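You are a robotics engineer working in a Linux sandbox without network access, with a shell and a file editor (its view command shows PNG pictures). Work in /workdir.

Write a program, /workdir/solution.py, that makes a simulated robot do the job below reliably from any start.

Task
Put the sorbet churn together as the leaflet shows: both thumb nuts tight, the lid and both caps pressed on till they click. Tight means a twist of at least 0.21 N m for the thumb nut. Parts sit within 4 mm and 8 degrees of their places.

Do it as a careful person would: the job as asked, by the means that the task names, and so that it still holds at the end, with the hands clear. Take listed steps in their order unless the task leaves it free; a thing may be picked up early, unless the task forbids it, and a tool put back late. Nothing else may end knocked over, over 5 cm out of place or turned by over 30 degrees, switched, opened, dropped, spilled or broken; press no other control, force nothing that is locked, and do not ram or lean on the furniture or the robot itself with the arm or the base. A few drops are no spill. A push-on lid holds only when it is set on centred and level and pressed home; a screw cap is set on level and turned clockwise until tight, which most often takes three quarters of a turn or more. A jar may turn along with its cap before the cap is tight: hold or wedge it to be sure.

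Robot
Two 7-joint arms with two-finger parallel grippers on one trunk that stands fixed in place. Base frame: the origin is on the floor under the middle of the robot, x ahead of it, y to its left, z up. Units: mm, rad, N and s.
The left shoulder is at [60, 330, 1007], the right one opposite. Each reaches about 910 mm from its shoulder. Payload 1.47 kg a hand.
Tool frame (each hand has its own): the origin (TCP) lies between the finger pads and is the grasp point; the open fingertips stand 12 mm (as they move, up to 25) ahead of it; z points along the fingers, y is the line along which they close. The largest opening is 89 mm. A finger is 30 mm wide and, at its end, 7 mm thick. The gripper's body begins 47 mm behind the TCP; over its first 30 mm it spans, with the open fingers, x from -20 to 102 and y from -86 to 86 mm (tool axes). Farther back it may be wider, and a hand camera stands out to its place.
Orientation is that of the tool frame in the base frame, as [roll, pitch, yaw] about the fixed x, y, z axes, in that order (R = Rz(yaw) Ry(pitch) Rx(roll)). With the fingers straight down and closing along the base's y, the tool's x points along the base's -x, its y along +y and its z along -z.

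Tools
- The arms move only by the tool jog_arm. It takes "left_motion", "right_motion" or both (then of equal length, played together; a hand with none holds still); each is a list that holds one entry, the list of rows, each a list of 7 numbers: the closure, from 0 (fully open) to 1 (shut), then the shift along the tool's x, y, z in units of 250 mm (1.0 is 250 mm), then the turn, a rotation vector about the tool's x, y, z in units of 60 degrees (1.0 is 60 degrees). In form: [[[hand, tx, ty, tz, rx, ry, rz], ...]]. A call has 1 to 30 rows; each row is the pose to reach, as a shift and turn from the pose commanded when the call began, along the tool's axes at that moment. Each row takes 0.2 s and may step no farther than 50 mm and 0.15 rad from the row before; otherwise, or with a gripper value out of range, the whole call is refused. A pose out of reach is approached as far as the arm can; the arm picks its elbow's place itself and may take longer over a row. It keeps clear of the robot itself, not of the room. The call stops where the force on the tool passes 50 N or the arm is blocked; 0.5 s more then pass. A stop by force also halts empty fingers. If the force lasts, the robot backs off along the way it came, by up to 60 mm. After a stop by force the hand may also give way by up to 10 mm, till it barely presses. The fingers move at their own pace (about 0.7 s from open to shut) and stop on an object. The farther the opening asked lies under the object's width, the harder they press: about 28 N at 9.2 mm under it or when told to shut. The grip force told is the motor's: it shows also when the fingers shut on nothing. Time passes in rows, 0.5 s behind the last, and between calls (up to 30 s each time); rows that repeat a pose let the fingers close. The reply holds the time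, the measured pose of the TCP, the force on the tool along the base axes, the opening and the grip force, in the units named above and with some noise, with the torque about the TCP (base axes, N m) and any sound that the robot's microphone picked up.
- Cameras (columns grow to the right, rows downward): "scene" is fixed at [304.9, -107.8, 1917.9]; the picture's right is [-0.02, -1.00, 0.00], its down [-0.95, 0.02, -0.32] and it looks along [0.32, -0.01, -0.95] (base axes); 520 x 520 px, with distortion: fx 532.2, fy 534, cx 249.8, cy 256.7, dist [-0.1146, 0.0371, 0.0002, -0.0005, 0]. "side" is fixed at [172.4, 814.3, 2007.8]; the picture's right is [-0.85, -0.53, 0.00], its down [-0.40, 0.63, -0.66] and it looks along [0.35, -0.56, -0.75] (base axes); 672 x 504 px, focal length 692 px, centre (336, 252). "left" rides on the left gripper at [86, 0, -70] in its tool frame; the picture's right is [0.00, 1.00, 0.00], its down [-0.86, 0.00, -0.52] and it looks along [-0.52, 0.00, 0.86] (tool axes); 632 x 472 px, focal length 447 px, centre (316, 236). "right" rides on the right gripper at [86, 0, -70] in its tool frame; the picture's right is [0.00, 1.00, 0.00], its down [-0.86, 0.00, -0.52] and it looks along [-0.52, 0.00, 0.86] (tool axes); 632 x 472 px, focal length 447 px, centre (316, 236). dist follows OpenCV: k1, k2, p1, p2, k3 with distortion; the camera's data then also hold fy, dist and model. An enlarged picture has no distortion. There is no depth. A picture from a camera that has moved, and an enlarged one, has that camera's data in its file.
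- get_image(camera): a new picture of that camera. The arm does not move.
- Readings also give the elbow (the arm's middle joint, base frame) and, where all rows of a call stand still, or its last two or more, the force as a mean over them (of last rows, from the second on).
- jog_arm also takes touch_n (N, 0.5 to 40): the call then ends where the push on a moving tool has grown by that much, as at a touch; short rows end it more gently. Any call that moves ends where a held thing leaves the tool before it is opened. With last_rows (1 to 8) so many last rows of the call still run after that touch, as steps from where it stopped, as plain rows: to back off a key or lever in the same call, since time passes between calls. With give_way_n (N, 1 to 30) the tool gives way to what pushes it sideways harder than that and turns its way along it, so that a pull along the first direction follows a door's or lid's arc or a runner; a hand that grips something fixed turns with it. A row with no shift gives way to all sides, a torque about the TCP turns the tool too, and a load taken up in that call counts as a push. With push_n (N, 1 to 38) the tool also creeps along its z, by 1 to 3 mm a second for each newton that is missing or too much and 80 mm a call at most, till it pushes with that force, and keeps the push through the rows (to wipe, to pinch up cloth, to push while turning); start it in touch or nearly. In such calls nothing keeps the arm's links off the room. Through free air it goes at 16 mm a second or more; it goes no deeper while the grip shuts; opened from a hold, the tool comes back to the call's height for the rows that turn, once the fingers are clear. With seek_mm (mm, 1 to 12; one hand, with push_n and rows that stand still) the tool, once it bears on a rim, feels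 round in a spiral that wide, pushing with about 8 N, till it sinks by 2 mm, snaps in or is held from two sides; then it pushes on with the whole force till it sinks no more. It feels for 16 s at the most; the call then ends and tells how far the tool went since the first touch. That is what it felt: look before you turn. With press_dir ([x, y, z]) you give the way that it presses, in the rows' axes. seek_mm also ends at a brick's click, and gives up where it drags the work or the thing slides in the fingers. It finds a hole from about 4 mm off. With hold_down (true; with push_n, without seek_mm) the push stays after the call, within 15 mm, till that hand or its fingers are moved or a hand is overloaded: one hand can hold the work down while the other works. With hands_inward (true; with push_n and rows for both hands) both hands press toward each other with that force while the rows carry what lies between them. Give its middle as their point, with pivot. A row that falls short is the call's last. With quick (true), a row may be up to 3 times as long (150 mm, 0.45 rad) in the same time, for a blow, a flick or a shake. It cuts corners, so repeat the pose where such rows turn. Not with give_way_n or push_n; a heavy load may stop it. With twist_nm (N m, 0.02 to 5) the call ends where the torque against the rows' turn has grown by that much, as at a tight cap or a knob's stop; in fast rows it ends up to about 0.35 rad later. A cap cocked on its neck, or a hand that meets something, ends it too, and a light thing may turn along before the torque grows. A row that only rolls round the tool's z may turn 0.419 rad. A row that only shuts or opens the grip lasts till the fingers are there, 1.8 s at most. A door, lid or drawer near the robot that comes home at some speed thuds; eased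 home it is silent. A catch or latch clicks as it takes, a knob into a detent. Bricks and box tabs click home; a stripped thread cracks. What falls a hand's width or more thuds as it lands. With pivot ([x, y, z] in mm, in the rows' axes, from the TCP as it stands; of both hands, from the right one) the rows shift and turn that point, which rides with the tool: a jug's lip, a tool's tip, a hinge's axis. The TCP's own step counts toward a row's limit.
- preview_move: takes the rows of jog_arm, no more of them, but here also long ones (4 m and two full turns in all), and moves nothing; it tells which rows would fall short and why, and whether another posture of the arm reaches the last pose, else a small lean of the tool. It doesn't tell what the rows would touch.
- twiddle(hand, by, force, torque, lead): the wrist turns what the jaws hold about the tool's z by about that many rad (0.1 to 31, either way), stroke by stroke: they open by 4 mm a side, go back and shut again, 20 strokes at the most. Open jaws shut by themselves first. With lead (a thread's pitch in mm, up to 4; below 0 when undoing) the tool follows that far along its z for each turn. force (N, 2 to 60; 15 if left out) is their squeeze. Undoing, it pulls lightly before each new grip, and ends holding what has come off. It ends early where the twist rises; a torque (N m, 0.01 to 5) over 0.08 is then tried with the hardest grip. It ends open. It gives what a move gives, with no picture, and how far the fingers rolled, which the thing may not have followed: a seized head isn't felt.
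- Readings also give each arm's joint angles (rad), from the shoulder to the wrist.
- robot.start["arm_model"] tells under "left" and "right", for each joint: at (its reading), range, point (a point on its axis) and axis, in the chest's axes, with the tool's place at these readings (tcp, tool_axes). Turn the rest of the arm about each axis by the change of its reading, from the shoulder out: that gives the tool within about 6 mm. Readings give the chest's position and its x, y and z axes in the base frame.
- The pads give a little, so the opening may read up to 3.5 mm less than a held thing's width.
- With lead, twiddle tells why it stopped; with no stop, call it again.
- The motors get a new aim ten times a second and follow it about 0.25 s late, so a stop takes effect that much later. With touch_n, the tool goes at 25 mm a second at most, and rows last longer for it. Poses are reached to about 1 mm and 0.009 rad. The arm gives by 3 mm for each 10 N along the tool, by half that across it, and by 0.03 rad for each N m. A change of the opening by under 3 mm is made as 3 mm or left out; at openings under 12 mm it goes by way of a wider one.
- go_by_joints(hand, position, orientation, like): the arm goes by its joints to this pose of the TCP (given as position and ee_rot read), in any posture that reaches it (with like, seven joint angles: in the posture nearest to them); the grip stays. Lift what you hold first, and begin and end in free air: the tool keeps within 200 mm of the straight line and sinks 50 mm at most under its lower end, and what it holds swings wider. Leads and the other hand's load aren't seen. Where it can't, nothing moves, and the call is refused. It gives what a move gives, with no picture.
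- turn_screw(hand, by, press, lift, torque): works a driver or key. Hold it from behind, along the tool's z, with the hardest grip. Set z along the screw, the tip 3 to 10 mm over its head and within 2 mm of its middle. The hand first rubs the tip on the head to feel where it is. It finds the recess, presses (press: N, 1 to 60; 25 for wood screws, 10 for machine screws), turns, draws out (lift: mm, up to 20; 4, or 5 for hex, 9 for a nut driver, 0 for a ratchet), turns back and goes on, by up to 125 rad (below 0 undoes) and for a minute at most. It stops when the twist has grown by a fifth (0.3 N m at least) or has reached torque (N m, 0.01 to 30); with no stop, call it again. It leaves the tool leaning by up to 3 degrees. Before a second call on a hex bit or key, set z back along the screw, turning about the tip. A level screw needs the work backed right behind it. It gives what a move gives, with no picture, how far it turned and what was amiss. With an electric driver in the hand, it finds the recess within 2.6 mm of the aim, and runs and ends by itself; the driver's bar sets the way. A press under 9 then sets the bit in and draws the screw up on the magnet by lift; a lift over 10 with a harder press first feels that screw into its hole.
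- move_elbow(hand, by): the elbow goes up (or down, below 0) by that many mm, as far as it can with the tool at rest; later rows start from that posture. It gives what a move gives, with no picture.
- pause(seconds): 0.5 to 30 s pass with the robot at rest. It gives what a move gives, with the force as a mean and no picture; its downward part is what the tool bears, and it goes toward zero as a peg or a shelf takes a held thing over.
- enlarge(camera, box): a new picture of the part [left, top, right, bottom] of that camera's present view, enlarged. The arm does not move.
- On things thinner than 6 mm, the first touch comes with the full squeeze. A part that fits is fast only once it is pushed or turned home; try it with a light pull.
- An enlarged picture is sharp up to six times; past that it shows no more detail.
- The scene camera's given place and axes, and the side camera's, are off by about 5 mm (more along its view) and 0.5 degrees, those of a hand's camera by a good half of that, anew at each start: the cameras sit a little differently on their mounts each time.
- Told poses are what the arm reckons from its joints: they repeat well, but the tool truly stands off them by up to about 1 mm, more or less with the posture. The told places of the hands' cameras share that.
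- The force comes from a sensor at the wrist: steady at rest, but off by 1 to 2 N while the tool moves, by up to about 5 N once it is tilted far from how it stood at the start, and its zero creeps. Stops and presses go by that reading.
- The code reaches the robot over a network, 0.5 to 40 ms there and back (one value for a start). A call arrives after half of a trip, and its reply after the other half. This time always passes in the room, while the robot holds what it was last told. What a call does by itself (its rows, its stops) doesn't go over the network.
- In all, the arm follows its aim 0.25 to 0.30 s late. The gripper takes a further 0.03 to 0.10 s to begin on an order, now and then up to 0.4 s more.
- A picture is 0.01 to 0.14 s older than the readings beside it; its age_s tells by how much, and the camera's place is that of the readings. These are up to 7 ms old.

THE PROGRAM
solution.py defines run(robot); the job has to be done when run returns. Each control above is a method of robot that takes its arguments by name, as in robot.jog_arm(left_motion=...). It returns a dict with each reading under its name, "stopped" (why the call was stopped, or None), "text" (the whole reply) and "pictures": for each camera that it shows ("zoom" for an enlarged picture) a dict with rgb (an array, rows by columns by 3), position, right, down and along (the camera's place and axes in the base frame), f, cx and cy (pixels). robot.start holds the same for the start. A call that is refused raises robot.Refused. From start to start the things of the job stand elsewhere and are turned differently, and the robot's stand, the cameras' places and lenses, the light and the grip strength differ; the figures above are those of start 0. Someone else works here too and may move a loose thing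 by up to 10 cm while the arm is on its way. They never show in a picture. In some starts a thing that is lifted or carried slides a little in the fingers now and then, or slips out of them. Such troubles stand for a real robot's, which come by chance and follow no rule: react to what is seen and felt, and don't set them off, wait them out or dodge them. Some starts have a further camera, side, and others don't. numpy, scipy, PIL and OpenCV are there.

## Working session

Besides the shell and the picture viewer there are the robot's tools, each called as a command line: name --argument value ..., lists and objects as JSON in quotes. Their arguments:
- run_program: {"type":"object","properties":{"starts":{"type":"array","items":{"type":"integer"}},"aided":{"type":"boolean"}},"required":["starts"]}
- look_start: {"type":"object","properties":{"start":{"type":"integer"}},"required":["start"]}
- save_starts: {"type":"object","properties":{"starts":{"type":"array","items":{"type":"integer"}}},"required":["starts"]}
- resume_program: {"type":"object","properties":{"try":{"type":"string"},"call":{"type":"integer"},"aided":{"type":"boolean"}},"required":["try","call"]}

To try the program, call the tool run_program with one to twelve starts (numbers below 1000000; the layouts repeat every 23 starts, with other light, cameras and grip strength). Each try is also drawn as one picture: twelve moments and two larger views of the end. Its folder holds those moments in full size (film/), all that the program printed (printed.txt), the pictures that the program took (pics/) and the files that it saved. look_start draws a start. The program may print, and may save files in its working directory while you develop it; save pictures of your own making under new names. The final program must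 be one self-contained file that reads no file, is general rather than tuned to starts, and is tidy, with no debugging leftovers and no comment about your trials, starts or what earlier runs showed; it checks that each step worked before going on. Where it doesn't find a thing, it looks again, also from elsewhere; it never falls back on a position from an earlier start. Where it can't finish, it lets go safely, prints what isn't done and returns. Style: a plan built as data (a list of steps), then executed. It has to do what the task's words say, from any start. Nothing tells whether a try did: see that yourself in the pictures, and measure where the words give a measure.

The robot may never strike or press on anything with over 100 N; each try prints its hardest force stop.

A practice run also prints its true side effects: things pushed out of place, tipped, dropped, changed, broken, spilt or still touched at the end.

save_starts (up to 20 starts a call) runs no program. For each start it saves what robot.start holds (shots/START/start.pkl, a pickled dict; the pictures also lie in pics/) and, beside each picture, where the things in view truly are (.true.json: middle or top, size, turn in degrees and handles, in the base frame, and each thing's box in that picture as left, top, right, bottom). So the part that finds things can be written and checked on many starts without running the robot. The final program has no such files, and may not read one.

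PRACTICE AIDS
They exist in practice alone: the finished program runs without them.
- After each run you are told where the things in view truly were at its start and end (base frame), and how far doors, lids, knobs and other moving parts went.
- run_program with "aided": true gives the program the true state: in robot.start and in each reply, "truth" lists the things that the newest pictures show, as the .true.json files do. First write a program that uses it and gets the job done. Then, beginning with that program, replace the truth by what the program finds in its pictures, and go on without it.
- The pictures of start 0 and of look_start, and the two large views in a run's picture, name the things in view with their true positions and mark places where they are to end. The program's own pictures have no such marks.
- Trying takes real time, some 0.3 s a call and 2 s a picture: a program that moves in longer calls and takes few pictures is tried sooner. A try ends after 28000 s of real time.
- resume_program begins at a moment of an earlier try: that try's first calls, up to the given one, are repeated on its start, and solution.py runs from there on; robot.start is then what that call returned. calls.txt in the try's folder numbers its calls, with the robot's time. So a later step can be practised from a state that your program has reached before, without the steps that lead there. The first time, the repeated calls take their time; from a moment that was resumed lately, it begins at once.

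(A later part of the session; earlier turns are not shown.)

```bash
cd /workdir/dev; cat p1_geometry.py p2_parts.py
```

```text
"""Puts the sorbet churn together as its leaflet shows.

The parts are found by fitting their outlines to the pictures. Each one is
looked at again before it is gripped, in the grip, and once it is in place.
Units: mm, N and degrees; a pose is a 4 x 4 matrix in the base frame.
"""
import copy
import itertools
import math
from dataclasses import dataclass, field, replace
from functools import cached_property, lru_cache

import cv2
import numpy as np
from scipy.spatial.transform import Rotation

UP = np.array([0.0, 0.0, 1.0])


# ---------------------------------------------------------------- geometry

def vec(*values):
    return np.array(values, float)


def unit(v):
    return v / np.maximum(np.linalg.norm(v, axis=-1, keepdims=True), 1e-9)


def wrap(angle, period=360.0):
    return (angle + period / 2) % period - period / 2


def toward(angle):
    return vec(math.cos(math.radians(angle)), math.sin(math.radians(angle)), 0)


def bearing(v):
    return math.degrees(math.atan2(v[1], v[0]))


def spin(rotvec):
    return cv2.Rodrigues(np.radians(np.asarray(rotvec, float)))[0]


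def turn_of(rotation):
    return Rotation.from_matrix(rotation).as_rotvec(degrees=True)


def frame(position=(0, 0, 0), rotation=None):
    pose = np.eye(4)
    pose[:3, 3] = position
    if rotation is not None:
        pose[:3, :3] = rotation
    return pose


def upright(x, y, z, yaw=0.0):
    return frame((x, y, z), spin((0, 0, yaw)))


def shifted(pose, shift):
    return frame(pose[:3, 3] + shift, pose[:3, :3])


def nudged(pose, six):
    """The pose shifted and turned about its own origin, along the base's axes."""
    return frame(pose[:3, 3] + six[:3], spin(six[3:]) @ pose[:3, :3])


def gap_to(goal, pose):
    """The shift and turn that nudge the pose to the goal."""
    return np.concatenate([goal[:3, 3] - pose[:3, 3], turn_of(goal[:3, :3] @ pose[:3, :3].T)])


def inverse(pose):
    return frame(-pose[:3, :3].T @ pose[:3, 3], pose[:3, :3].T)


def apply(pose, points):
    return np.asarray(points, float) @ pose[:3, :3].T + pose[:3, 3]


def yaw_of(pose):
    return bearing(pose[:3, 0])


def lean_of(pose):
    return math.degrees(math.acos(np.clip(pose[2, 2], -1, 1)))


def apart(a, b):
    """The level distance between two poses."""
    return math.hypot(a[0, 3] - b[0, 3], a[1, 3] - b[1, 3])


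@dataclass
class Solid:
    """A box, or a cylinder along its z, by its half sizes round a pose."""
    pose: np.ndarray
    half: np.ndarray
    round: bool = False
    bore: float = 0.0

    def placed(self, pose):
        return Solid(pose @ self.pose, self.half, self.round, self.bore)

    def distance(self, points):
        local = np.abs((points - self.pose[:3, 3]) @ self.pose[:3, :3])
        if self.round:
            radius = np.hypot(local[..., 0], local[..., 1])
            wall = np.maximum(radius - self.half[0], self.bore - radius if self.bore else -np.inf)
            out = np.stack([wall, local[..., 2] - self.half[2]], -1)
        else:
            out = local - self.half
        return np.linalg.norm(np.maximum(out, 0), axis=-1) + np.minimum(out.max(-1), 0)

    def skin(self, spacing):
        """Points all over its outside."""
        axes = [np.linspace(-half, half, math.ceil(2 * half / spacing) + 1) for half in self.half]
        points = np.stack(np.meshgrid(*axes), -1).reshape(-1, 3)
        points = points[(np.abs(points) > self.half - 1e-6).any(1)]
        if self.round:
            points[:, :2] = unit(points[:, :2]) * np.abs(points[:, :2]).max(1, keepdims=True)
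        return apply(self.pose, points)

    def hides(self, points, eye, grow=-0.25):
        """Which of the points lie behind this solid, seen from the eye."""
        start = (eye - self.pose[:3, 3]) @ self.pose[:3, :3]
        ray = (points - eye) @ self.pose[:3, :3]
        ray[np.abs(ray) < 1e-9] = 1e-9
        half = self.half + grow
        low, high = (-half - start) / ray, (half - start) / ray
        enter, leave = np.minimum(low, high), np.maximum(low, high)
        if self.round:
            a = (ray[:, :2] ** 2).sum(1)
            b = ray[:, :2] @ start[:2]
            root = np.sqrt(np.maximum(b * b - a * (start[:2] @ start[:2] - half[0] ** 2), 0))
            enter[:, :2], leave[:, :2] = ((-b - root) / a)[:, None], ((-b + root) / a)[:, None]
        enter, leave = np.maximum(enter.max(1), 0), np.minimum(leave.min(1), 1)
        hidden = enter < leave
        if self.bore:
            ends = [np.linalg.norm(start[:2] + t[:, None] * ray[:, :2], axis=1) for t in (enter, leave)]
            hidden &= np.maximum(*ends) > self.bore - grow
        return hidden


def block(x, y, z, yaw=0.0):
    """A box by its spans, turned about the origin."""
    spans = np.sort(np.array([x, y, z], float), axis=1)
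    return Solid(upright(0, 0, 0, yaw) @ frame(spans.mean(1)), (spans[:, 1] - spans[:, 0]) / 2)


def drum(radius, low, high, x=0.0):
    return Solid(frame((x, 0, (low + high) / 2)), vec(radius, radius, (high - low) / 2), True)


class Shape:
    """A thing's edges as points with tangents, and the solids that make it up.

    A rounded edge is kept as its centre line and radius, so that its outline
    can be worked out for any view.
    """

    def __init__(self, spacing):
        self.spacing = spacing
        self.edges = np.zeros((0, 11))
        self.solids = []
        self.slack = 0.35        # how far an edge may truly lie from where it is drawn here

    def _add(self, points, tangents, radius=0.0, outward=(0, 0, 0), least=-1.0):
        rows = np.zeros((len(points), 11))
        rows[:, :3], rows[:, 3:6], rows[:, 6:9], rows[:, 10] = points, tangents, outward, least
        for signed in {radius, -radius}:
            rows[:, 9] = signed
            self.edges = np.vstack([self.edges, rows])

    def line(self, a, b, radius=0.0, outward=None, count=None):
        a, b = vec(*a), vec(*b)
        count = count or max(3, round(np.linalg.norm(b - a) / self.spacing))
        points = a + np.outer((np.arange(count) + 0.5) / count, b - a)
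        if outward is None:
            self._add(points, unit(b - a), radius)
        else:
            self._add(points, unit(b - a), radius, unit(vec(*outward)), 0.69)

    def circle(self, radius, z, x=0.0, arc=(0, 360), fillet=0.0):
        sweep = math.radians(arc[1] - arc[0])
        count = max(round(sweep * 3.9), round(radius * sweep / self.spacing))
        angle = math.radians(arc[0]) + sweep * (np.arange(count) + 0.5) / count
        radial = np.column_stack([np.cos(angle), np.sin(angle), 0 * angle])
        centres = vec(x, 0, z - fillet) + (radius - fillet) * radial
        self._add(centres, np.cross(UP, radial), fillet, unit(radial + UP), 0.69 if fillet else -1.0)

    def rectangle(self, x, y, z, yaw=0.0, inset=0.8):
        corners = apply(upright(0, 0, z, yaw), [(x[0], y[0], 0), (x[1], y[0], 0),
                                                (x[1], y[1], 0), (x[0], y[1], 0)])
        for a, b in zip(corners, np.roll(corners, 1, axis=0)):
            self.line(a + inset * unit(b - a), b - inset * unit(b - a))

    def cylinder(self, radius, low, high, x=0.0, top=True, foot=False):
        self.solids.append(drum(radius, low, high, x))
        self.line((x, 0, low + 1), (x, 0, high - 1.5), radius)
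        if top:
            self.circle(radius, high, x)
        if foot:
            self.circle(radius, low, x)

    def outline(self, pose, eye):
        """Edge points and tangents in the base frame, and which of them can show."""
        rotation = pose[:3, :3].T
        centres, tangents = apply(pose, self.edges[:, :3]), self.edges[:, 3:6] @ rotation
        radius = self.edges[:, 9:10]
        across = np.cross(tangents, centres - eye)
        side = unit(across)
        lean = np.clip(radius / (np.linalg.norm(across, axis=1, keepdims=True) + 1e-6), -1, 1)
        side = side * np.sqrt(1 - lean ** 2) + lean * np.cross(tangents, side)
        facing = (side * np.sign(radius) * (self.edges[:, 6:9] @ rotation)).sum(1)
        return centres + radius * side, tangents, facing >= self.edges[:, 10]

    @cached_property
    def skin(self):
        return np.vstack([solid.skin(2.5 * self.spacing) for solid in self.solids])

    @cached_property
    def bounds(self):
        return self.skin.min(0), self.skin.max(0)

    def distance(self, pose, points, enough):
        """How far the nearest of the points is from the shape at that pose, up to `enough`."""
        local = apply(inverse(pose), points)
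        local = local[((local > self.bounds[0] - enough) & (local < self.bounds[1] + enough)).all(1)]
        return min([enough] + [solid.distance(local).min() for solid in self.solids if len(local)])

    def placed(self, pose):
        return [solid.placed(pose) for solid in self.solids]

    def moved(self, pose):
        shape = Shape(self.spacing)
        shape.solids, shape.edges = self.placed(pose), self.edges.copy()
        for i in (0, 3, 6):
            shape.edges[:, i:i + 3] = self.edges[:, i:i + 3] @ pose[:3, :3].T
        shape.edges[:, :3] += pose[:3, 3]
        return shape

    def joined(self, others):
        shape = Shape(self.spacing)
        shape.solids = [solid for each in (self, *others) for solid in each.solids]
        shape.edges, shape.slack = np.vstack([each.edges for each in (self, *others)]), 0.8
        return shape


def cheapest(options, further_cost):
    """The best of the (cost, option) pairs once the slow `further_cost` is added, with its whole cost."""
    best, least = None, math.inf
    for cost, option in sorted(options, key=lambda pair: pair[0]):
        if cost >= least:
            break
        cost += further_cost(option)
        if cost < least:
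            best, least = option, cost
    return best, least


# ------------------------------------------------------------------- parts
# Every part's origin is the middle of its foot; the crank's is under its hub.

POST = 88.0          # from the tub's axis to a post's
SLOT = 55.3          # from the tub's axis to the middle of a slot
CRANK_THROW = 52.0
TRAY_FLOOR = 4.0
TABLE = 740.0
LEAFLET_LEAN = frame((0, 0, 2), spin((0, -60, 0)))


def tub_shape():
    shape = Shape(3.0)
    shape.cylinder(75, 0, 84)
    shape.solids[0].bore = 41.1
    shape.circle(41.1, 84)
    for yaw in (45, 135, 225, 315):
        shape.rectangle((SLOT - 7.9, SLOT + 7.9), (-23, 23), 84, yaw)
    for x in (POST, -POST):
        shape.cylinder(10.9, 5, 131.5, x)
        shape.cylinder(4, 131.5, 156, x, top=False)
        shape.circle(3.1, 156, x)
    return shape


def canister_shape():
    shape = Shape(2.5)
    shape.cylinder(40, 0, 100, foot=True)
    shape.circle(37, 100)
    return shape


def pack_shape():
    shape = Shape(2.5)
    fillet = 3.6
    a, b, top = 22 - fillet, 7 - fillet, 92 - fillet
    shape.solids.append(block((-21, 21), (-6, 6), (1, 91)))
    for i in (1, -1):
        for z, up in ((top, 1), (fillet, -1)):
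            shape.line((-a, i * b, z), (a, i * b, z), fillet, (0, i, up))
            shape.line((i * a, -b, z), (i * a, b, z), fillet, (i, 0, up), count=6)
        for j in (1, -1):
            shape.line((i * a, j * b, fillet), (i * a, j * b, top), fillet, (i, j, 0))
    return shape


def paddle_shape():
    shape = Shape(2.0)
    shape.circle(35.5, 3)
    shape.circle(29.2, 3)
    shape.solids += [Solid(frame((0, 0, 1.5)), vec(35.5, 35.5, 1.5), True, 29.2),
                     block((-35, 35), (-2, 2), (71, 78)), block((-35, 35), (-2, 2), (36, 43)),
                     block((-4.5, 4.5), (-4.5, 4.5), (128.5, 143))]
    shape.cylinder(6.25, 0, 128.5)
    shape.rectangle((-34.8, 34.8), (-2, 2), 78)
    shape.rectangle((-4.5, 4.5), (-4.5, 4.5), 143)
    for i in (1, -1):
        shape.solids.append(block((i * 28, i * 34.8), (-2, 2), (0, 78)))
        for j in (1, -1):
            shape.line((i * 34.8, j * 2, 3), (i * 34.8, j * 2, 78))
            shape.line((i * 4.5, j * 4.5, 129), (i * 4.5, j * 4.5, 143))
    shape.cylinder(3, 143, 153, top=False)
    shape.circle(2.1, 153)
    return shape


def lid_shape():
    shape = Shape(2.0)
    shape.cylinder(43, 6.5, 9.5)
    shape.cylinder(14, 9.5, 22)
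    shape.circle(7, 22)
    shape.solids.append(drum(36.5, 0, 6.5))
    return shape


def bar_shape():
    shape = Shape(3.0)
    shape.solids += [block((-POST, POST), (-15, 15), (0, 12)), drum(15, 0, 12, POST), drum(15, 0, 12, -POST)]
    for side in (1, -1):
        for z in (0, 12):
            shape.line((-POST, 15 * side, z), (POST, 15 * side, z))
            shape.circle(15, z, POST * side, (-90 * side, 180 - 90 * side))
        shape.circle(4.7, 12, POST * side)
    shape.circle(7, 12)
    return shape


def nut_shape():
    shape = Shape(1.5)
    shape.cylinder(13.6, 3, 15, foot=True)
    shape.circle(4.35, 15)
    shape.solids.append(drum(9, 0, 3))
    return shape


def crank_shape():
    shape = Shape(1.5)
    shape.cylinder(13, 0, 15)
    shape.circle(13, 0, arc=(90, 270))
    shape.rectangle((-4.9, 4.9), (-4.9, 4.9), 15)
    shape.solids += [block((0, 26), (-11.5, 11.5), (0, 9.5)), block((26, CRANK_THROW), (-10, 10), (0, 9.5)),
                     drum(10, 0, 9.5, CRANK_THROW)]
    for z in (0, 9.5):
        shape.circle(10, z, CRANK_THROW, (-90, 90))
        for side in (1, -1):
            shape.line((9, 12.45 * side, z), (CRANK_THROW, 10 * side, z))
    shape.cylinder(4.9, 9.5, 56, CRANK_THROW, top=False)
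    shape.circle(3.9, 56, CRANK_THROW)
    return shape


def grip_shape():
    shape = Shape(1.5)
    shape.cylinder(10.8, 0, 36, foot=True)
    shape.circle(5.35, 36)
    return shape


def cap_shape(radius):
    shape = Shape(1.2)
    shape.solids += [drum(radius, 0, 11.5), drum(radius - 3, 11.5, 14.7)]
    shape.line((0, 0, 1), (0, 0, 11), radius)
    shape.circle(radius, 15, fillet=3.8)
    shape.circle(radius, 0)
    return shape


def peg_shape(radius):
    """The chamfered end of a stud, pin or shaft; its origin is the middle of its top."""
    shape = Shape(0.7)
    shape.cylinder(radius, -8, -0.9)
    shape.circle(radius - 0.9, 0)
    return shape


def tray_shape():
    shape = Shape(7.0)
    shape.rectangle((-149, 149), (-119, 119), 11, inset=14)
    for side in (1, -1):
        shape.solids += [block((side * 143, side * 150), (-120, 120), (0, 11)),
                         block((-150, 150), (side * 113, side * 120), (0, 11))]
    return shape


def rack_shape():
    shape = Shape(3.0)
    shape.solids.append(block((-33, 33), (-28, 28), (0, 22)))
    return shape


def leaflet_shape():
    shape = Shape(12.0)
    shape.rectangle((0, 297), (-210, 210), 0)
    shape.solids.append(block((0, 297), (-210, 210), (-4, 0)))
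    return shape.moved(LEAFLET_LEAN)


@dataclass
class Grip:
    """Where the jaws take a part: round the upright line through `at`, closing along one
    of `lines` (yaws in the part; any if None), the fingertips at one of the heights `tips`."""
    width: float
    top: float
    tips: tuple
    at: tuple = (0, 0)
    lines: tuple = None
    rolls: tuple = (0,)
    cost: float = 0.0
    spare: float = 0.0       # more room that the jaws need on each side


@dataclass(eq=False)
class Kind:
    name: str
    shape: Shape
    colour: str          # a key of View.shows, to be seen at the spots
    spots: list
    period: float        # the turn after which it looks the same; 0 if it is round
    grips: list = ()
    count: int = 1
    step: float = 3.0    # of the grid on which it is sought
    facing: float = 180  # how far it may be turned from the base's x

    @property
    def top(self):
        return self.shape.bounds[1][2]

    @property
    def play(self):
        """How far it may shift and turn once it is fitted."""
        tilt = min(1.5, math.degrees(1.2 / self.top))
        return 1.0, 1.0, 0.3, tilt, tilt, 4.0

    def alike(self, pose):
        """All poses in which it looks and fits as in this one."""
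        return [pose @ upright(0, 0, 0, yaw) for yaw in np.arange(0, 360, self.period or 15)]


def ring_of(radius, z, count=6):
    return [toward(360 * i / count) * radius + z * UP for i in range(count)]


TUB = Kind("tub", tub_shape(), "yellow", ring_of(69, 84, 8), 180, step=5.0,
           grips=[Grip(38, 84, (60,), tuple(56 * toward(yaw)[:2]), (yaw,), spare=4)
                  for yaw in range(0, 360, 15) if abs(wrap(yaw, 180)) > 50]
           + [Grip(21.8, 156, (112,), (x, 0), (60, 90, 120), cost=25) for x in (POST, -POST)])
CANISTER = Kind("canister", canister_shape(), "grey", ring_of(25, 100), 0, [Grip(80, 100, (80,))], step=4.0)
PACK = Kind("freezer pack", pack_shape(), "blue", [(x, 0, 92) for x in (-15, 0, 15)], 180,
            [Grip(44, 92, (76, 80), lines=(0,))], count=4)
PADDLE = Kind("paddle", paddle_shape(), "pale", ring_of(32.3, 3) + [(0, 0, 153)], 180, [Grip(12.5, 128, (106,))])
LID = Kind("lid", lid_shape(), "teal", ring_of(32, 9.5), 0, [Grip(28, 22, (11,))], step=4.0)
BAR = Kind("cross bar", bar_shape(), "red", [(x, 0, 12) for x in (-70, -45, -20, 20, 45, 70)], 180,
           [Grip(30, 12, (1.5,), (x, 0), (90,), (0, 3.5, -3.5, 7, -7), abs(x) / 6) for x in (0, 30, -30, 55, -55)])
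NUT = Kind("thumb nut", nut_shape(), "black", ring_of(9.5, 15), 0, [Grip(27.5, 15, (2.5, 5, 8.5))], count=2)
CRANK = Kind("crank", crank_shape(), "black", ring_of(9.5, 15) + [(x, 0, 9.5) for x in (22, 30, 38)], 360,
             [Grip(26, 15, (1.5, 5, 8.5), lines=(90,)), Grip(75, 9.5, (1.5,), (24.5, 0), (0,), cost=40),
              Grip(10, 55, (22,), (CRANK_THROW, 0), cost=60)])
HUB_CAP = Kind("red hub cap", cap_shape(13), "red", ring_of(7, 15), 0, [Grip(26, 12, (1.5, 4))])
HANDLE = Kind("wooden grip", grip_shape(), "brown", ring_of(8.2, 36), 0, [Grip(22, 36, (16,))])
GRIP_CAP = Kind("green grip cap", cap_shape(10.5), "green", ring_of(5.5, 15), 0, [Grip(21, 12, (1.5, 4))])
TRAY = Kind("tray", tray_shape(), "any", [(0, 0, TRAY_FLOOR)], 180, count=2, step=7.0)
LEAFLET = Kind("leaflet", leaflet_shape(), "pale",
               apply(LEAFLET_LEAN, [(x, y, 0) for x in (15, 90, 170) for y in (-190, -70, 70, 190)]), 360,
               step=10.0, facing=40)
RACK = Kind("rack", rack_shape(), "pale", [], 180)
PARTS = (TUB, LID, BAR, PACK, CANISTER, PADDLE, CRANK, NUT, HUB_CAP, HANDLE, GRIP_CAP)
```

```bash
cd /workdir/dev; cat p3_view.py p4_hand.py
```

```text
# ---------------------------------------------------------------- pictures

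HUES = {"yellow": (32, 62, 0.5), "red": (-20, 15, 0.42), "green": (80, 150, 0.36), "teal": (155, 197, 0.33),
        "blue": (190, 235, 0.3), "brown": (14, 44, 0.36)}      # from, to, least saturation


class View:
    """A picture with its camera, and the solids that are known to be in its way."""

    def __init__(self, picture, blockers=()):
        axes = np.column_stack([picture["right"], picture["down"], picture["along"]])
        self.pose = frame(picture["position"], Rotation.from_matrix(axes).as_matrix())
        self.focal = vec(picture["f"], picture.get("fy", picture["f"]))
        self.centre = vec(picture["cx"], picture["cy"]) - 0.5
        self.dist = picture.get("dist")
        self.blockers = list(blockers)
        self.rgb = cv2.GaussianBlur(np.asarray(picture["rgb"], np.float32) / 255, (0, 0), 0.8)
        self.size = vec(self.rgb.shape[1], self.rgb.shape[0])
        root = np.sqrt(self.rgb + 0.02)
        self.tones = np.dstack([root.mean(2), 1.1 * (root[..., 0] - root[..., 1]),
                                0.8 * (root[..., 2] - root[..., :2].mean(2))]) * 100
        grain = np.median(np.linalg.norm(self.tones[:, 2:] - self.tones[:, :-2], axis=2)) / 2
        self.faint = max(0.45, 1.6 * float(grain))
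        self.maps = {}

    @property
    def eye(self):
        return self.pose[:3, 3]

    def project(self, points, pose=None):
        pose = self.pose if pose is None else pose
        local = (points - pose[:3, 3]) @ pose[:3, :3]
        flat = local[..., :2] / np.maximum(local[..., 2:], 1.0)
        if self.dist is not None:
            k1, k2, p1, p2, k3 = self.dist
            x, y = flat[..., 0], flat[..., 1]
            r2 = np.minimum(x * x + y * y, 1.0)
            gain = 1 + r2 * (k1 + r2 * (k2 + r2 * k3))
            flat = np.stack([x * gain + 2 * p1 * x * y + p2 * (r2 + 2 * x * x),
                             y * gain + p1 * (r2 + 2 * y * y) + 2 * p2 * x * y], -1)
        return self.centre + self.focal * flat

    def scale(self, point):
        """Pixels to the millimetre at that point."""
        return self.focal[0] / max((point - self.eye) @ self.pose[:3, 2], 1.0)

    def inside(self, pixels, margin=2):
        return ((pixels > margin) & (pixels < self.size - 1 - margin)).all(-1)

    def sample(self, image, pixels):
        pixels = pixels.astype(np.float32)
        return cv2.remap(image, pixels[..., 0], pixels[..., 1], cv2.INTER_LINEAR,
                         borderMode=cv2.BORDER_REPLICATE)

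    def shows(self, colour, points):
        """Whether the picture has that colour at each of the points."""
        if colour not in self.maps:
            hue, saturation, value = cv2.split(cv2.cvtColor(self.rgb, cv2.COLOR_RGB2HSV))
            usual = np.percentile(value, 65)
            if colour in HUES:
                low, high, least = HUES[colour]
                mask = ((hue - low) % 360 < high - low) & (saturation > least) & (value > 0.08)
            else:
                dark = usual * (0.62 + 0.6 * max(0.0, usual - 0.7))      # glare turns black to grey
                mask = {"black": (value < dark) & ((saturation < 0.4) | (value < 0.12)),
                        "pale": (value > 0.7 * usual) & (saturation < 0.45),
                        "grey": (saturation < 0.45) | (value < 0.15), "any": value >= 0}[colour]
            self.maps[colour] = mask
        pixels = self.project(points)
        column, row = np.moveaxis(np.clip(pixels + 0.5, 0, self.size - 1).astype(int), -1, 0)
        return self.maps[colour][row, column] & self.inside(pixels)

    def edge_map(self, slack):
        """For eight directions, how clear an edge lies within `slack` pixels of each pixel."""
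        if slack not in self.maps:
            dx, dy = (cv2.Sobel(self.tones, cv2.CV_32F, *order, scale=1 / 8) for order in ((1, 0), (0, 1)))
            cos, sin = (dx * dx - dy * dy).sum(2), 2 * (dx * dy).sum(2)
            power = np.hypot(cos, sin) + 1e-9
            clarity = np.clip((np.sqrt(power) - self.faint) / (3 * self.faint), 0, 1)
            disc = cv2.getStructuringElement(cv2.MORPH_ELLIPSE, (2 * slack + 1, 2 * slack + 1))
            layers = []
            for angle in np.arange(8) * math.pi / 4:
                along = np.clip((cos * math.cos(angle) + sin * math.sin(angle)) / power, 0, 1)
                layer = cv2.dilate((clarity * along ** 2).astype(np.float32), disc)
                layers.append(cv2.blur(layer, (slack | 1, slack | 1)))
            self.maps[slack] = np.stack(layers)
        return self.maps[slack]

    def hidden(self, points, solids, grow):
        """Which of the points lie behind one of the solids."""
        hidden = np.zeros(len(points), bool)
        rays = unit(points - self.eye)
        for solid in solids:
            middle = solid.pose[:3, 3] - self.eye
            near = (rays @ middle) ** 2 > middle @ middle - solid.half @ solid.half - 4
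            if near.any():
                hidden[near] |= solid.hides(points[near], self.eye, grow)
        return hidden

    def clear(self, points, others=()):
        """Which of the points are in the picture with no other thing in front of them."""
        return (self.inside(self.project(points)) & ~self.hidden(points, others, 0.3)
                & ~self.hidden(points, self.blockers, 0.8))

    def facing(self, shape, pose):
        """The shape's edge points and tangents, and which of them it turns to the camera."""
        points, tangents, valid = shape.outline(pose, self.eye)
        end_on = np.linalg.norm(np.cross(tangents, unit(points - self.eye)), axis=1) < 0.12
        return points, tangents, valid & ~end_on & ~self.hidden(points, shape.placed(pose), -0.25)

    def exposure(self, shape, pose, others=()):
        """The share of the shape's outline that is in view."""
        points, _, valid = self.facing(shape, pose)
        return self.clear(points[valid], others).sum() / max(valid.sum(), 1)

    def trace(self, shape, pose, others=()):
        """The edge points that show: their numbers, pixels and normals."""
        points, tangents, valid = self.facing(shape, pose)
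        index = np.flatnonzero(valid & self.clear(points, others))
        pixels = self.project(points[index])
        along = self.project(points[index] + 0.5 * tangents[index]) - pixels
        return index, pixels, unit(along)[:, ::-1] * (1, -1)

    def edges_near(self, pixels, normals, reach):
        """For each pixel, the offset along its normal to the likeliest edge, and its strength."""
        steps = np.arange(-math.ceil(reach) - 2, math.ceil(reach) + 2.1, 0.5)
        line = pixels[:, None] + steps[None, :, None] * normals[:, None]
        aside = 1.5 * normals[:, None, ::-1] * (1, -1)
        profile = sum(self.sample(self.tones, line + k * aside) for k in (-1, 0, 1)) / 3
        slope, steps = np.linalg.norm(profile[:, 4:] - profile[:, :-4], axis=2) / 2, steps[2:-2]
        before, here, after, steps = slope[:, :-2], slope[:, 1:-1], slope[:, 2:], steps[1:-1]
        peak = (here >= before) & (here > after) & (here > self.faint)
        merit = peak * np.sqrt(here) * np.exp(-0.5 * (steps / (0.7 * reach)) ** 2)
        pick = np.arange(len(pixels)), merit.argmax(1)
        bend = np.minimum(before[pick] - 2 * here[pick] + after[pick], -1e-6)
        offset = steps[pick[1]] + 0.25 * np.clip((before[pick] - after[pick]) / bend, -2, 2)
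        return offset, here[pick] * peak[pick]


@dataclass
class Sight:
    """A shape that should show in a view. `place` gives its pose for the unknowns,
    `camera` the camera's where that is unknown too."""
    view: View
    shape: Shape
    place: object
    others: list = field(default_factory=list)
    camera: object = None

    def pixels(self, x, index):
        camera = self.view.pose if self.camera is None else self.camera(x)
        points = self.shape.outline(self.place(x), camera[:3, 3])[0]
        return self.view.project(points[index], camera)


def adjust(sights, spread, reaches):
    """Finds the unknowns, each 0 +- spread, that lay the shapes' edges on the pictures' edges.

    `reaches` are the distances (mm) over which edges are sought, round by round.
    """
    spread = np.asarray(spread, float)
    x = np.zeros(len(spread))
    for reach_mm in reaches:
        matches = []
        for sight in sights:
            view, pose = sight.view, sight.place(x)
            if sight.camera is not None:
                view.pose = sight.camera(x)
            index, pixels, normals = view.trace(sight.shape, pose, sight.others)
            if len(index) < 4:
                continue
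            reach = float(np.clip(reach_mm * view.scale(pose[:3, 3]), 1.5, 40))
            offset, strength = view.edges_near(pixels, normals, reach)
            slopes = np.column_stack([((sight.pixels(x + 0.02 * e, index) - pixels) * normals).sum(1)
                                      for e in np.eye(len(x))]) / 0.02
            trust = np.minimum(strength / (4 * view.faint), 1.0) * min(1.0, 50 / len(index))
            matches.append((slopes, offset, trust, np.full(len(index), reach)))
        if not matches:
            break
        slopes, offset, trust, reach = (np.concatenate(column) for column in zip(*matches))
        step = np.zeros(len(x))
        for share in (1.0, 0.5, 0.3, 0.2, 0.15):
            miss = (offset - slopes @ step) / np.maximum(share * reach, 0.6)
            weighted = slopes.T * trust / (1 + miss ** 2) ** 2
            step = np.linalg.solve(weighted @ slopes + np.diag(spread ** -2.0),
                                   weighted @ offset - x / spread ** 2)
        x = x + step
    return x


def agreement(view, shape, pose, others=()):
    """The share of the shape's visible edge points that lie on an edge of the picture."""
    index, pixels, normals = view.trace(shape, pose, others)
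    if len(index) < 12:
        return 0.0
    slack = max(1.0, shape.slack * view.scale(pose[:3, 3]))
    offset, strength = view.edges_near(pixels, normals, 2 * slack)
    return float(np.mean((np.abs(offset) < slack) * np.minimum(strength / (2 * view.faint), 1)))


def likely_poses(view, kind, centres):
    """Upright poses at the centres, the likeliest first and no two at one place."""
    slack = max(1, round(0.6 * kind.step * view.scale(centres.mean(0) + kind.top * UP / 2)))
    layers, found = view.edge_map(slack), []
    for turn in all_turns(kind):
        kept = centres[view.shows(kind.colour, centres[:, None] + apply(turn, kind.spots)).mean(1) > 0.45]
        cells = np.floor(kept[:, :2] / (0.2 * (view.eye[2] - centres[0, 2]))) @ (1, 1000)
        for cell in np.unique(cells):
            group = kept[cells == cell]
            middle = group.mean(0)
            points, tangents, valid = view.facing(kind.shape, shifted(turn, middle))
            points, tangents = points[valid], tangents[valid]
            along = view.project(points + tangents) - view.project(points)
            layer = np.round(np.arctan2(-along[:, 0], along[:, 1]) * 8 / math.pi).astype(int) % 8
            for count, keep in ((25, 120), (120, 12)):
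                some = slice(None, None, len(points) // count + 1)
                pixels = view.project((group - middle)[:, None] + points[some])
                column, row = np.moveaxis(np.clip(pixels + 0.5, 0, view.size - 1).astype(int), -1, 0)
                score = np.where(view.inside(pixels), layers[layer[some], row, column], 0.3).mean(1)
                best = np.argsort(-score)[:keep]
                group, score = group[best], score[best]
            found += [(merit, shifted(turn, centre)) for merit, centre in zip(score, group)]
    poses = []
    for _, pose in sorted(found, key=lambda entry: -entry[0]):
        if all(apart(pose, other) > 2.5 * kind.step or np.abs(pose - other)[:3, :3].max() > 0.5 for other in poses):
            poses.append(pose)
            yield pose


def refine(view, kind, pose, others, spread, reach):
    """The pose near this one that fits the picture best, and how well it does (0 to 1)."""
    reaches = np.geomspace(reach, 0.8, 5)
    pose = nudged(pose, adjust([Sight(view, kind.shape, lambda x: nudged(pose, x), others)], spread, reaches))
    return pose, likeness(view, kind, pose, others)


def likeness(view, kind, pose, others):
    spots = apply(pose, kind.spots)
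    lifted = spots + 0.5 * pose[:3, 2]
    shown = view.clear(lifted, others) & ~view.hidden(lifted, kind.shape.placed(pose), -0.25)
    coloured = view.shows(kind.colour, spots[shown]).mean() if shown.any() else 1.0
    return agreement(view, kind.shape, pose, others) * min(1.0, 0.2 + coloured)


def find_peg(view, radius, top, others):
    """How far the end of an upright peg stands from the point `top`."""
    shape, finds = peg_shape(radius), []
    for guess in grid((-2, 2), (-2, 2), 0, 1):
        sight = Sight(view, shape, lambda x, guess=guess: frame(top + guess + (*x, 0)), others)
        pose = sight.place(adjust([sight], (1, 1), (0.6, 0.5, 0.4)))
        off = pose[:3, 3] - top
        finds.append((agreement(view, shape, pose, others) - 0.03 * off @ off, off))
    score, off = max(finds, key=lambda find: find[0])
    return off * (score > 0.4)


def grid(x, y, z, step):
    xs, ys = np.meshgrid(np.arange(x[0], x[1] + 0.01, step), np.arange(y[0], y[1] + 0.01, step))
    return np.column_stack([xs.ravel(), ys.ravel(), np.full(xs.size, float(z))])


def all_turns(kind):
    if not kind.period:
        return [frame()]
    arm = np.linalg.norm(kind.shape.edges[:, :2], axis=1).mean()
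    count = math.ceil(kind.period / min(math.degrees(1.4 * kind.step / arm), 20))
    return [upright(0, 0, 0, yaw) for yaw in np.arange(count) * kind.period / count if abs(wrap(yaw)) <= kind.facing]



# ------------------------------------------------------------------- hands

OPEN = 89.0
LENS = frame((86, 0, -70), np.column_stack([(0, 1, 0), (-0.8551, 0, -0.5185), (-0.5185, 0, 0.8551)]))
UPPER_ARM, FOREARM = 298.0, 351.0
REST_JOINTS = [-0.06, -0.67, -0.07, 2.29, -0.05, 1.51, -0.12]
PLUMB = 31.0         # the lean at which a hand's camera looks straight down


class Trouble(Exception):
    """Something did not go as planned."""


def tool_pose(position, heading, lean=0.0, roll=0.0):
    """The tool pointing down, its camera toward `heading` and its wrist leaning away from there."""
    return frame(position, spin((0, 0, heading)) @ spin((0, -lean, 0)) @ spin((180 + roll, 0, 0)))


def camera_on(point, distance, heading, lean):
    """The tool's pose at which its camera looks at the point."""
    camera = tool_pose((0, 0, 0), heading, lean) @ LENS
    return tool_pose(point - distance * camera[:3, 2] - camera[:3, 3], heading, lean)


def fingertip(width):
    """How far the fingertips stand ahead of the TCP."""
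    return math.sqrt(55 ** 2 - (width / 2 - 9.035) ** 2) - 30.04


def gripper_solids(width):
    """The fingers from their tips back, then the body, the camera and the wrist."""
    tip, inner = fingertip(width), width / 2
    links = [(16, inner + 7, (tip - 42, tip)), (13, inner + 15, (tip - 42, tip - 14)),
             (16, inner + 30, (-50, tip - 37)), (18, 54 + 0.36 * width, (-77, tip - 58))]
    return ([block((-x, x), (side * inner, side * outer), z) for x, outer, z in links for side in (1, -1)]
            + [block((-38, 38), (-52, 52), (-110, -47)), block((20, 104), (-18, 18), (-110, -47)),
               drum(48, -300, -110)])


@lru_cache(maxsize=None)
def gripper_skin(width):
    spacings = (4.5, 4.5, 7, 7, 10, 10, 12, 12, 13, 13, 25)
    return np.vstack([solid.skin(spacing) for solid, spacing in zip(gripper_solids(width), spacings)])


class Hand:
    """One arm with its gripper and camera."""

    def __init__(self, robot, name):
        self.robot, self.name = robot, name
        self.side = 1 if name == "left" else -1
        self.shoulder = vec(60, 330 * self.side, 1007)
        self.opening = OPEN              # as asked for
        self.load = None                 # the thing in the jaws
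        self.held = None                 # its pose in the tool's frame
        self.load_width = 0.0
        self.heard = ""
        self.lens = None                 # the camera's pose in the tool's frame
        self.read(robot.start)
        self.reset()
        self.resting = False

    def read(self, reply):
        position, angles, self.force, self.torque, self.joints, self.elbow = (
            vec(*reply[f"{self.name}_{key}"])
            for key in ("position", "ee_rot", "ft_force", "ft_torque", "joint angles", "elbow"))
        self.width = reply[f"{self.name}_width"]
        self.pose = frame(position, Rotation.from_euler("xyz", angles).as_matrix())
        self.heard += "".join(line for line in reply["text"].splitlines() if line.startswith("heard"))

    def call(self, control, **arguments):
        try:
            reply = getattr(self.robot, control)(**arguments)
        except self.robot.Refused as refusal:
            raise Trouble(f"{control} was refused: {refusal}") from refusal
        self.read(reply)
        if self.load and self.width < self.load_width - 4:
            lost, self.load = self.load, None
            lost.state, lost.score = "loose", 0.0
            if lost.kind is not TUB:
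                lost.pose = upright(*(self.pose @ self.held)[:3, 3])
            raise Trouble(f"the {lost.kind.name} slipped out of the jaws")
        return reply

    def reset(self):
        """Takes the measured pose for the commanded one."""
        self.aim, self.trim = self.pose, np.zeros(6)

    def skin(self):
        """Points on the gripper and its load, in the tool's frame."""
        points = gripper_skin(round(self.width))
        return points if self.load is None else np.vstack([points, apply(self.held, self.load.kind.shape.skin)])

    def solids(self):
        """The gripper and the forearm."""
        wrist = self.shoulder + self.wrist(self.pose)
        along = Rotation.align_vectors([self.elbow - wrist], [UP])[0].as_matrix()
        return ([solid.placed(self.pose) for solid in gripper_solids(self.width)]
                + [drum(70, -70, FOREARM).placed(frame(wrist, along))])

    def look(self, blockers=()):
        self.call("pause", seconds=0.5)
        view = View(self.robot.get_image(camera=self.name)["pictures"][self.name], [*self.solids()[:6], *blockers])
        if self.lens is None:
            self.lens = inverse(self.pose) @ view.pose
        view.pose = self.pose @ self.lens
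        return view

    # What the arm can do

    def azimuth(self, pose):
        return bearing(pose[:3, 3] - self.shoulder)

    def wrist_turn(self, pose):
        return wrap(yaw_of(pose) - self.azimuth(pose))

    def wrist(self, pose):
        """From the shoulder to the wrist."""
        flange = pose[:3, 3] - 247 * pose[:3, 2] - self.shoulder
        return flange - 76 * unit(flange - (flange @ pose[:3, 2]) * pose[:3, 2])

    def margin(self, pose):
        """How far the arm is from being stretched at that pose."""
        return UPPER_ARM + FOREARM - np.linalg.norm(self.wrist(pose))

    def bend(self, pose):
        """The angle of the wrist with the elbow up; near 0 the wrist flips over."""
        wrist = self.wrist(pose)
        length = np.linalg.norm(wrist)
        corner = math.acos(min(1.0, (length ** 2 + FOREARM ** 2 - UPPER_ARM ** 2) / (2 * length * FOREARM)))
        outward = pose[:3, 2] @ unit(wrist * (1, 1, 0))
        return 77 - math.degrees(corner - math.asin(wrist[2] / length) + math.atan2(outward, -pose[2, 2]))

    def strain(self, pose):
        """A cost for awkward poses; endless for those out of reach."""
        margin, turn, bend = self.margin(pose), abs(self.wrist_turn(pose)), self.bend(pose)
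        if margin < 0 or turn > 150 or bend < 12:
            return math.inf
        return max(0.0, 45 - margin) ** 2 / 50 + turn / 40 + max(0.0, turn - 100) ** 2 / 50 + max(0.0, 28 - bend) ** 2 / 4

    def upright_strain(self, point):
        return self.strain(tool_pose(point, self.azimuth(frame(point))))

    def within_reach(self, pose):
        while self.margin(pose) < 4:
            pose = shifted(pose, -3 * unit(self.wrist(pose)) * (1, 1, 0.1))
        return pose

    def between(self, start, goal, pace):
        """The poses on the straight way, `pace` mm apart; the wrist does not pass its stop."""
        ends = []
        for pose in (start, goal):
            roll, pitch, _ = Rotation.from_matrix(pose[:3, :3]).as_euler("xyz", degrees=True)
            ends.append(vec(*pose[:3, 3], self.azimuth(pose) + self.wrist_turn(pose), -pitch, wrap(roll - 180)))
        way = ends[1] - ends[0]
        if abs(wrap(way[3])) < 30:
            way[3] = wrap(way[3])
        count = max(1, math.ceil(np.linalg.norm(way[:3]) / pace), math.ceil(np.linalg.norm(way[3:]) / 5))
        return [tool_pose(point[:3], *point[3:]) for point in ends[0] + np.outer(np.arange(1, count + 1) / count, way)]

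    # Moving

    def jog(self, poses, **options):
        self.resting = False
        steps = [inverse(self.aim) @ pose for pose in poses]
        rows = [vec(1 - self.opening / OPEN, *step[:3, 3] / 250, *turn_of(step[:3, :3]) / 60).tolist()
                for step in steps]
        return self.call("jog_arm", **{f"{self.name}_motion": [rows]}, **options)

    def follow(self, poses, **options):
        """Moves through the poses; tells whether it got to their end with no touch."""
        for first in range(0, len(poses), 30):
            part = poses[first:first + 30]
            stopped = self.jog(part, **options)["stopped"]
            if not stopped:
                self.aim = part[-1]
            elif "as was asked" in stopped:
                along = unit(part[-1][:3, 3] - self.aim[:3, 3])
                self.aim = shifted(part[-1], along * (along @ (self.pose - part[-1])[:3, 3]))
                return False
            else:
                self.reset()
                raise Trouble(stopped)
        return True

    def go(self, goal, pace=40.0, **options):
        return self.follow(self.between(self.aim, nudged(goal, self.trim), pace), **options)

    def shift(self, by, pace=40.0, **options):
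        return self.follow(self.between(self.aim, shifted(self.aim, by), pace), **options)

    def descend(self, goal, heights, touch=6.0):
        """Comes down on the goal by way of the heights over it, trimming the arm's error at each."""
        for height in heights:
            wanted = shifted(goal, height * UP)
            pace = float(np.clip(np.linalg.norm((wanted - self.pose)[:3, 3]) / 6, 2, 5))
            if not self.go(wanted, pace, touch_n=touch):
                return False
            self.trim += 0.5 * gap_to(wanted, self.pose)
        return True

    def press(self, newtons, rows=6, **options):
        down = self.pose[:3, :3].T @ -UP
        reply = self.jog([self.aim] * rows, push_n=newtons, press_dir=down.tolist(), **options)
        self.reset()
        return reply

    def relieve(self, idle):
        """Backs off until the tool bears about the force `idle` again."""
        for _ in range(4):
            excess = self.force - idle
            if excess[2] < 2:
                break
            self.shift(excess * (0.1, 0.1, 0.3), 4)

    def set_jaws(self, opening):
        self.opening = float(np.clip(opening, 0, OPEN))
        self.jog([self.aim])

    def unwind(self):
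        """Turns the wrist back from near its stop."""
        self.reset()
        turn = -self.side * math.degrees(self.joints[6])
        if abs(turn) > 90:
            self.follow([nudged(self.aim, vec(0, 0, 0, 0, 0, part))
                         for part in np.linspace(0, turn * 0.7, 28)[1:]])

    def raise_elbow(self):
        aside = (self.elbow - self.shoulder) @ np.cross(UP, unit(self.wrist(self.pose) * (1, 1, 0)))
        if abs(aside) > 60:
            self.call("move_elbow", hand=self.name, by=200)

    def rest(self):
        """Goes by the joints to a plain posture beside the trunk."""
        self.call("go_by_joints", hand=self.name, position=[340.0, 380.0 * self.side, 1080.0],
                  orientation=[math.pi, 0.0, 0.0], like=REST_JOINTS)
        self.reset()
        self.resting = True
```

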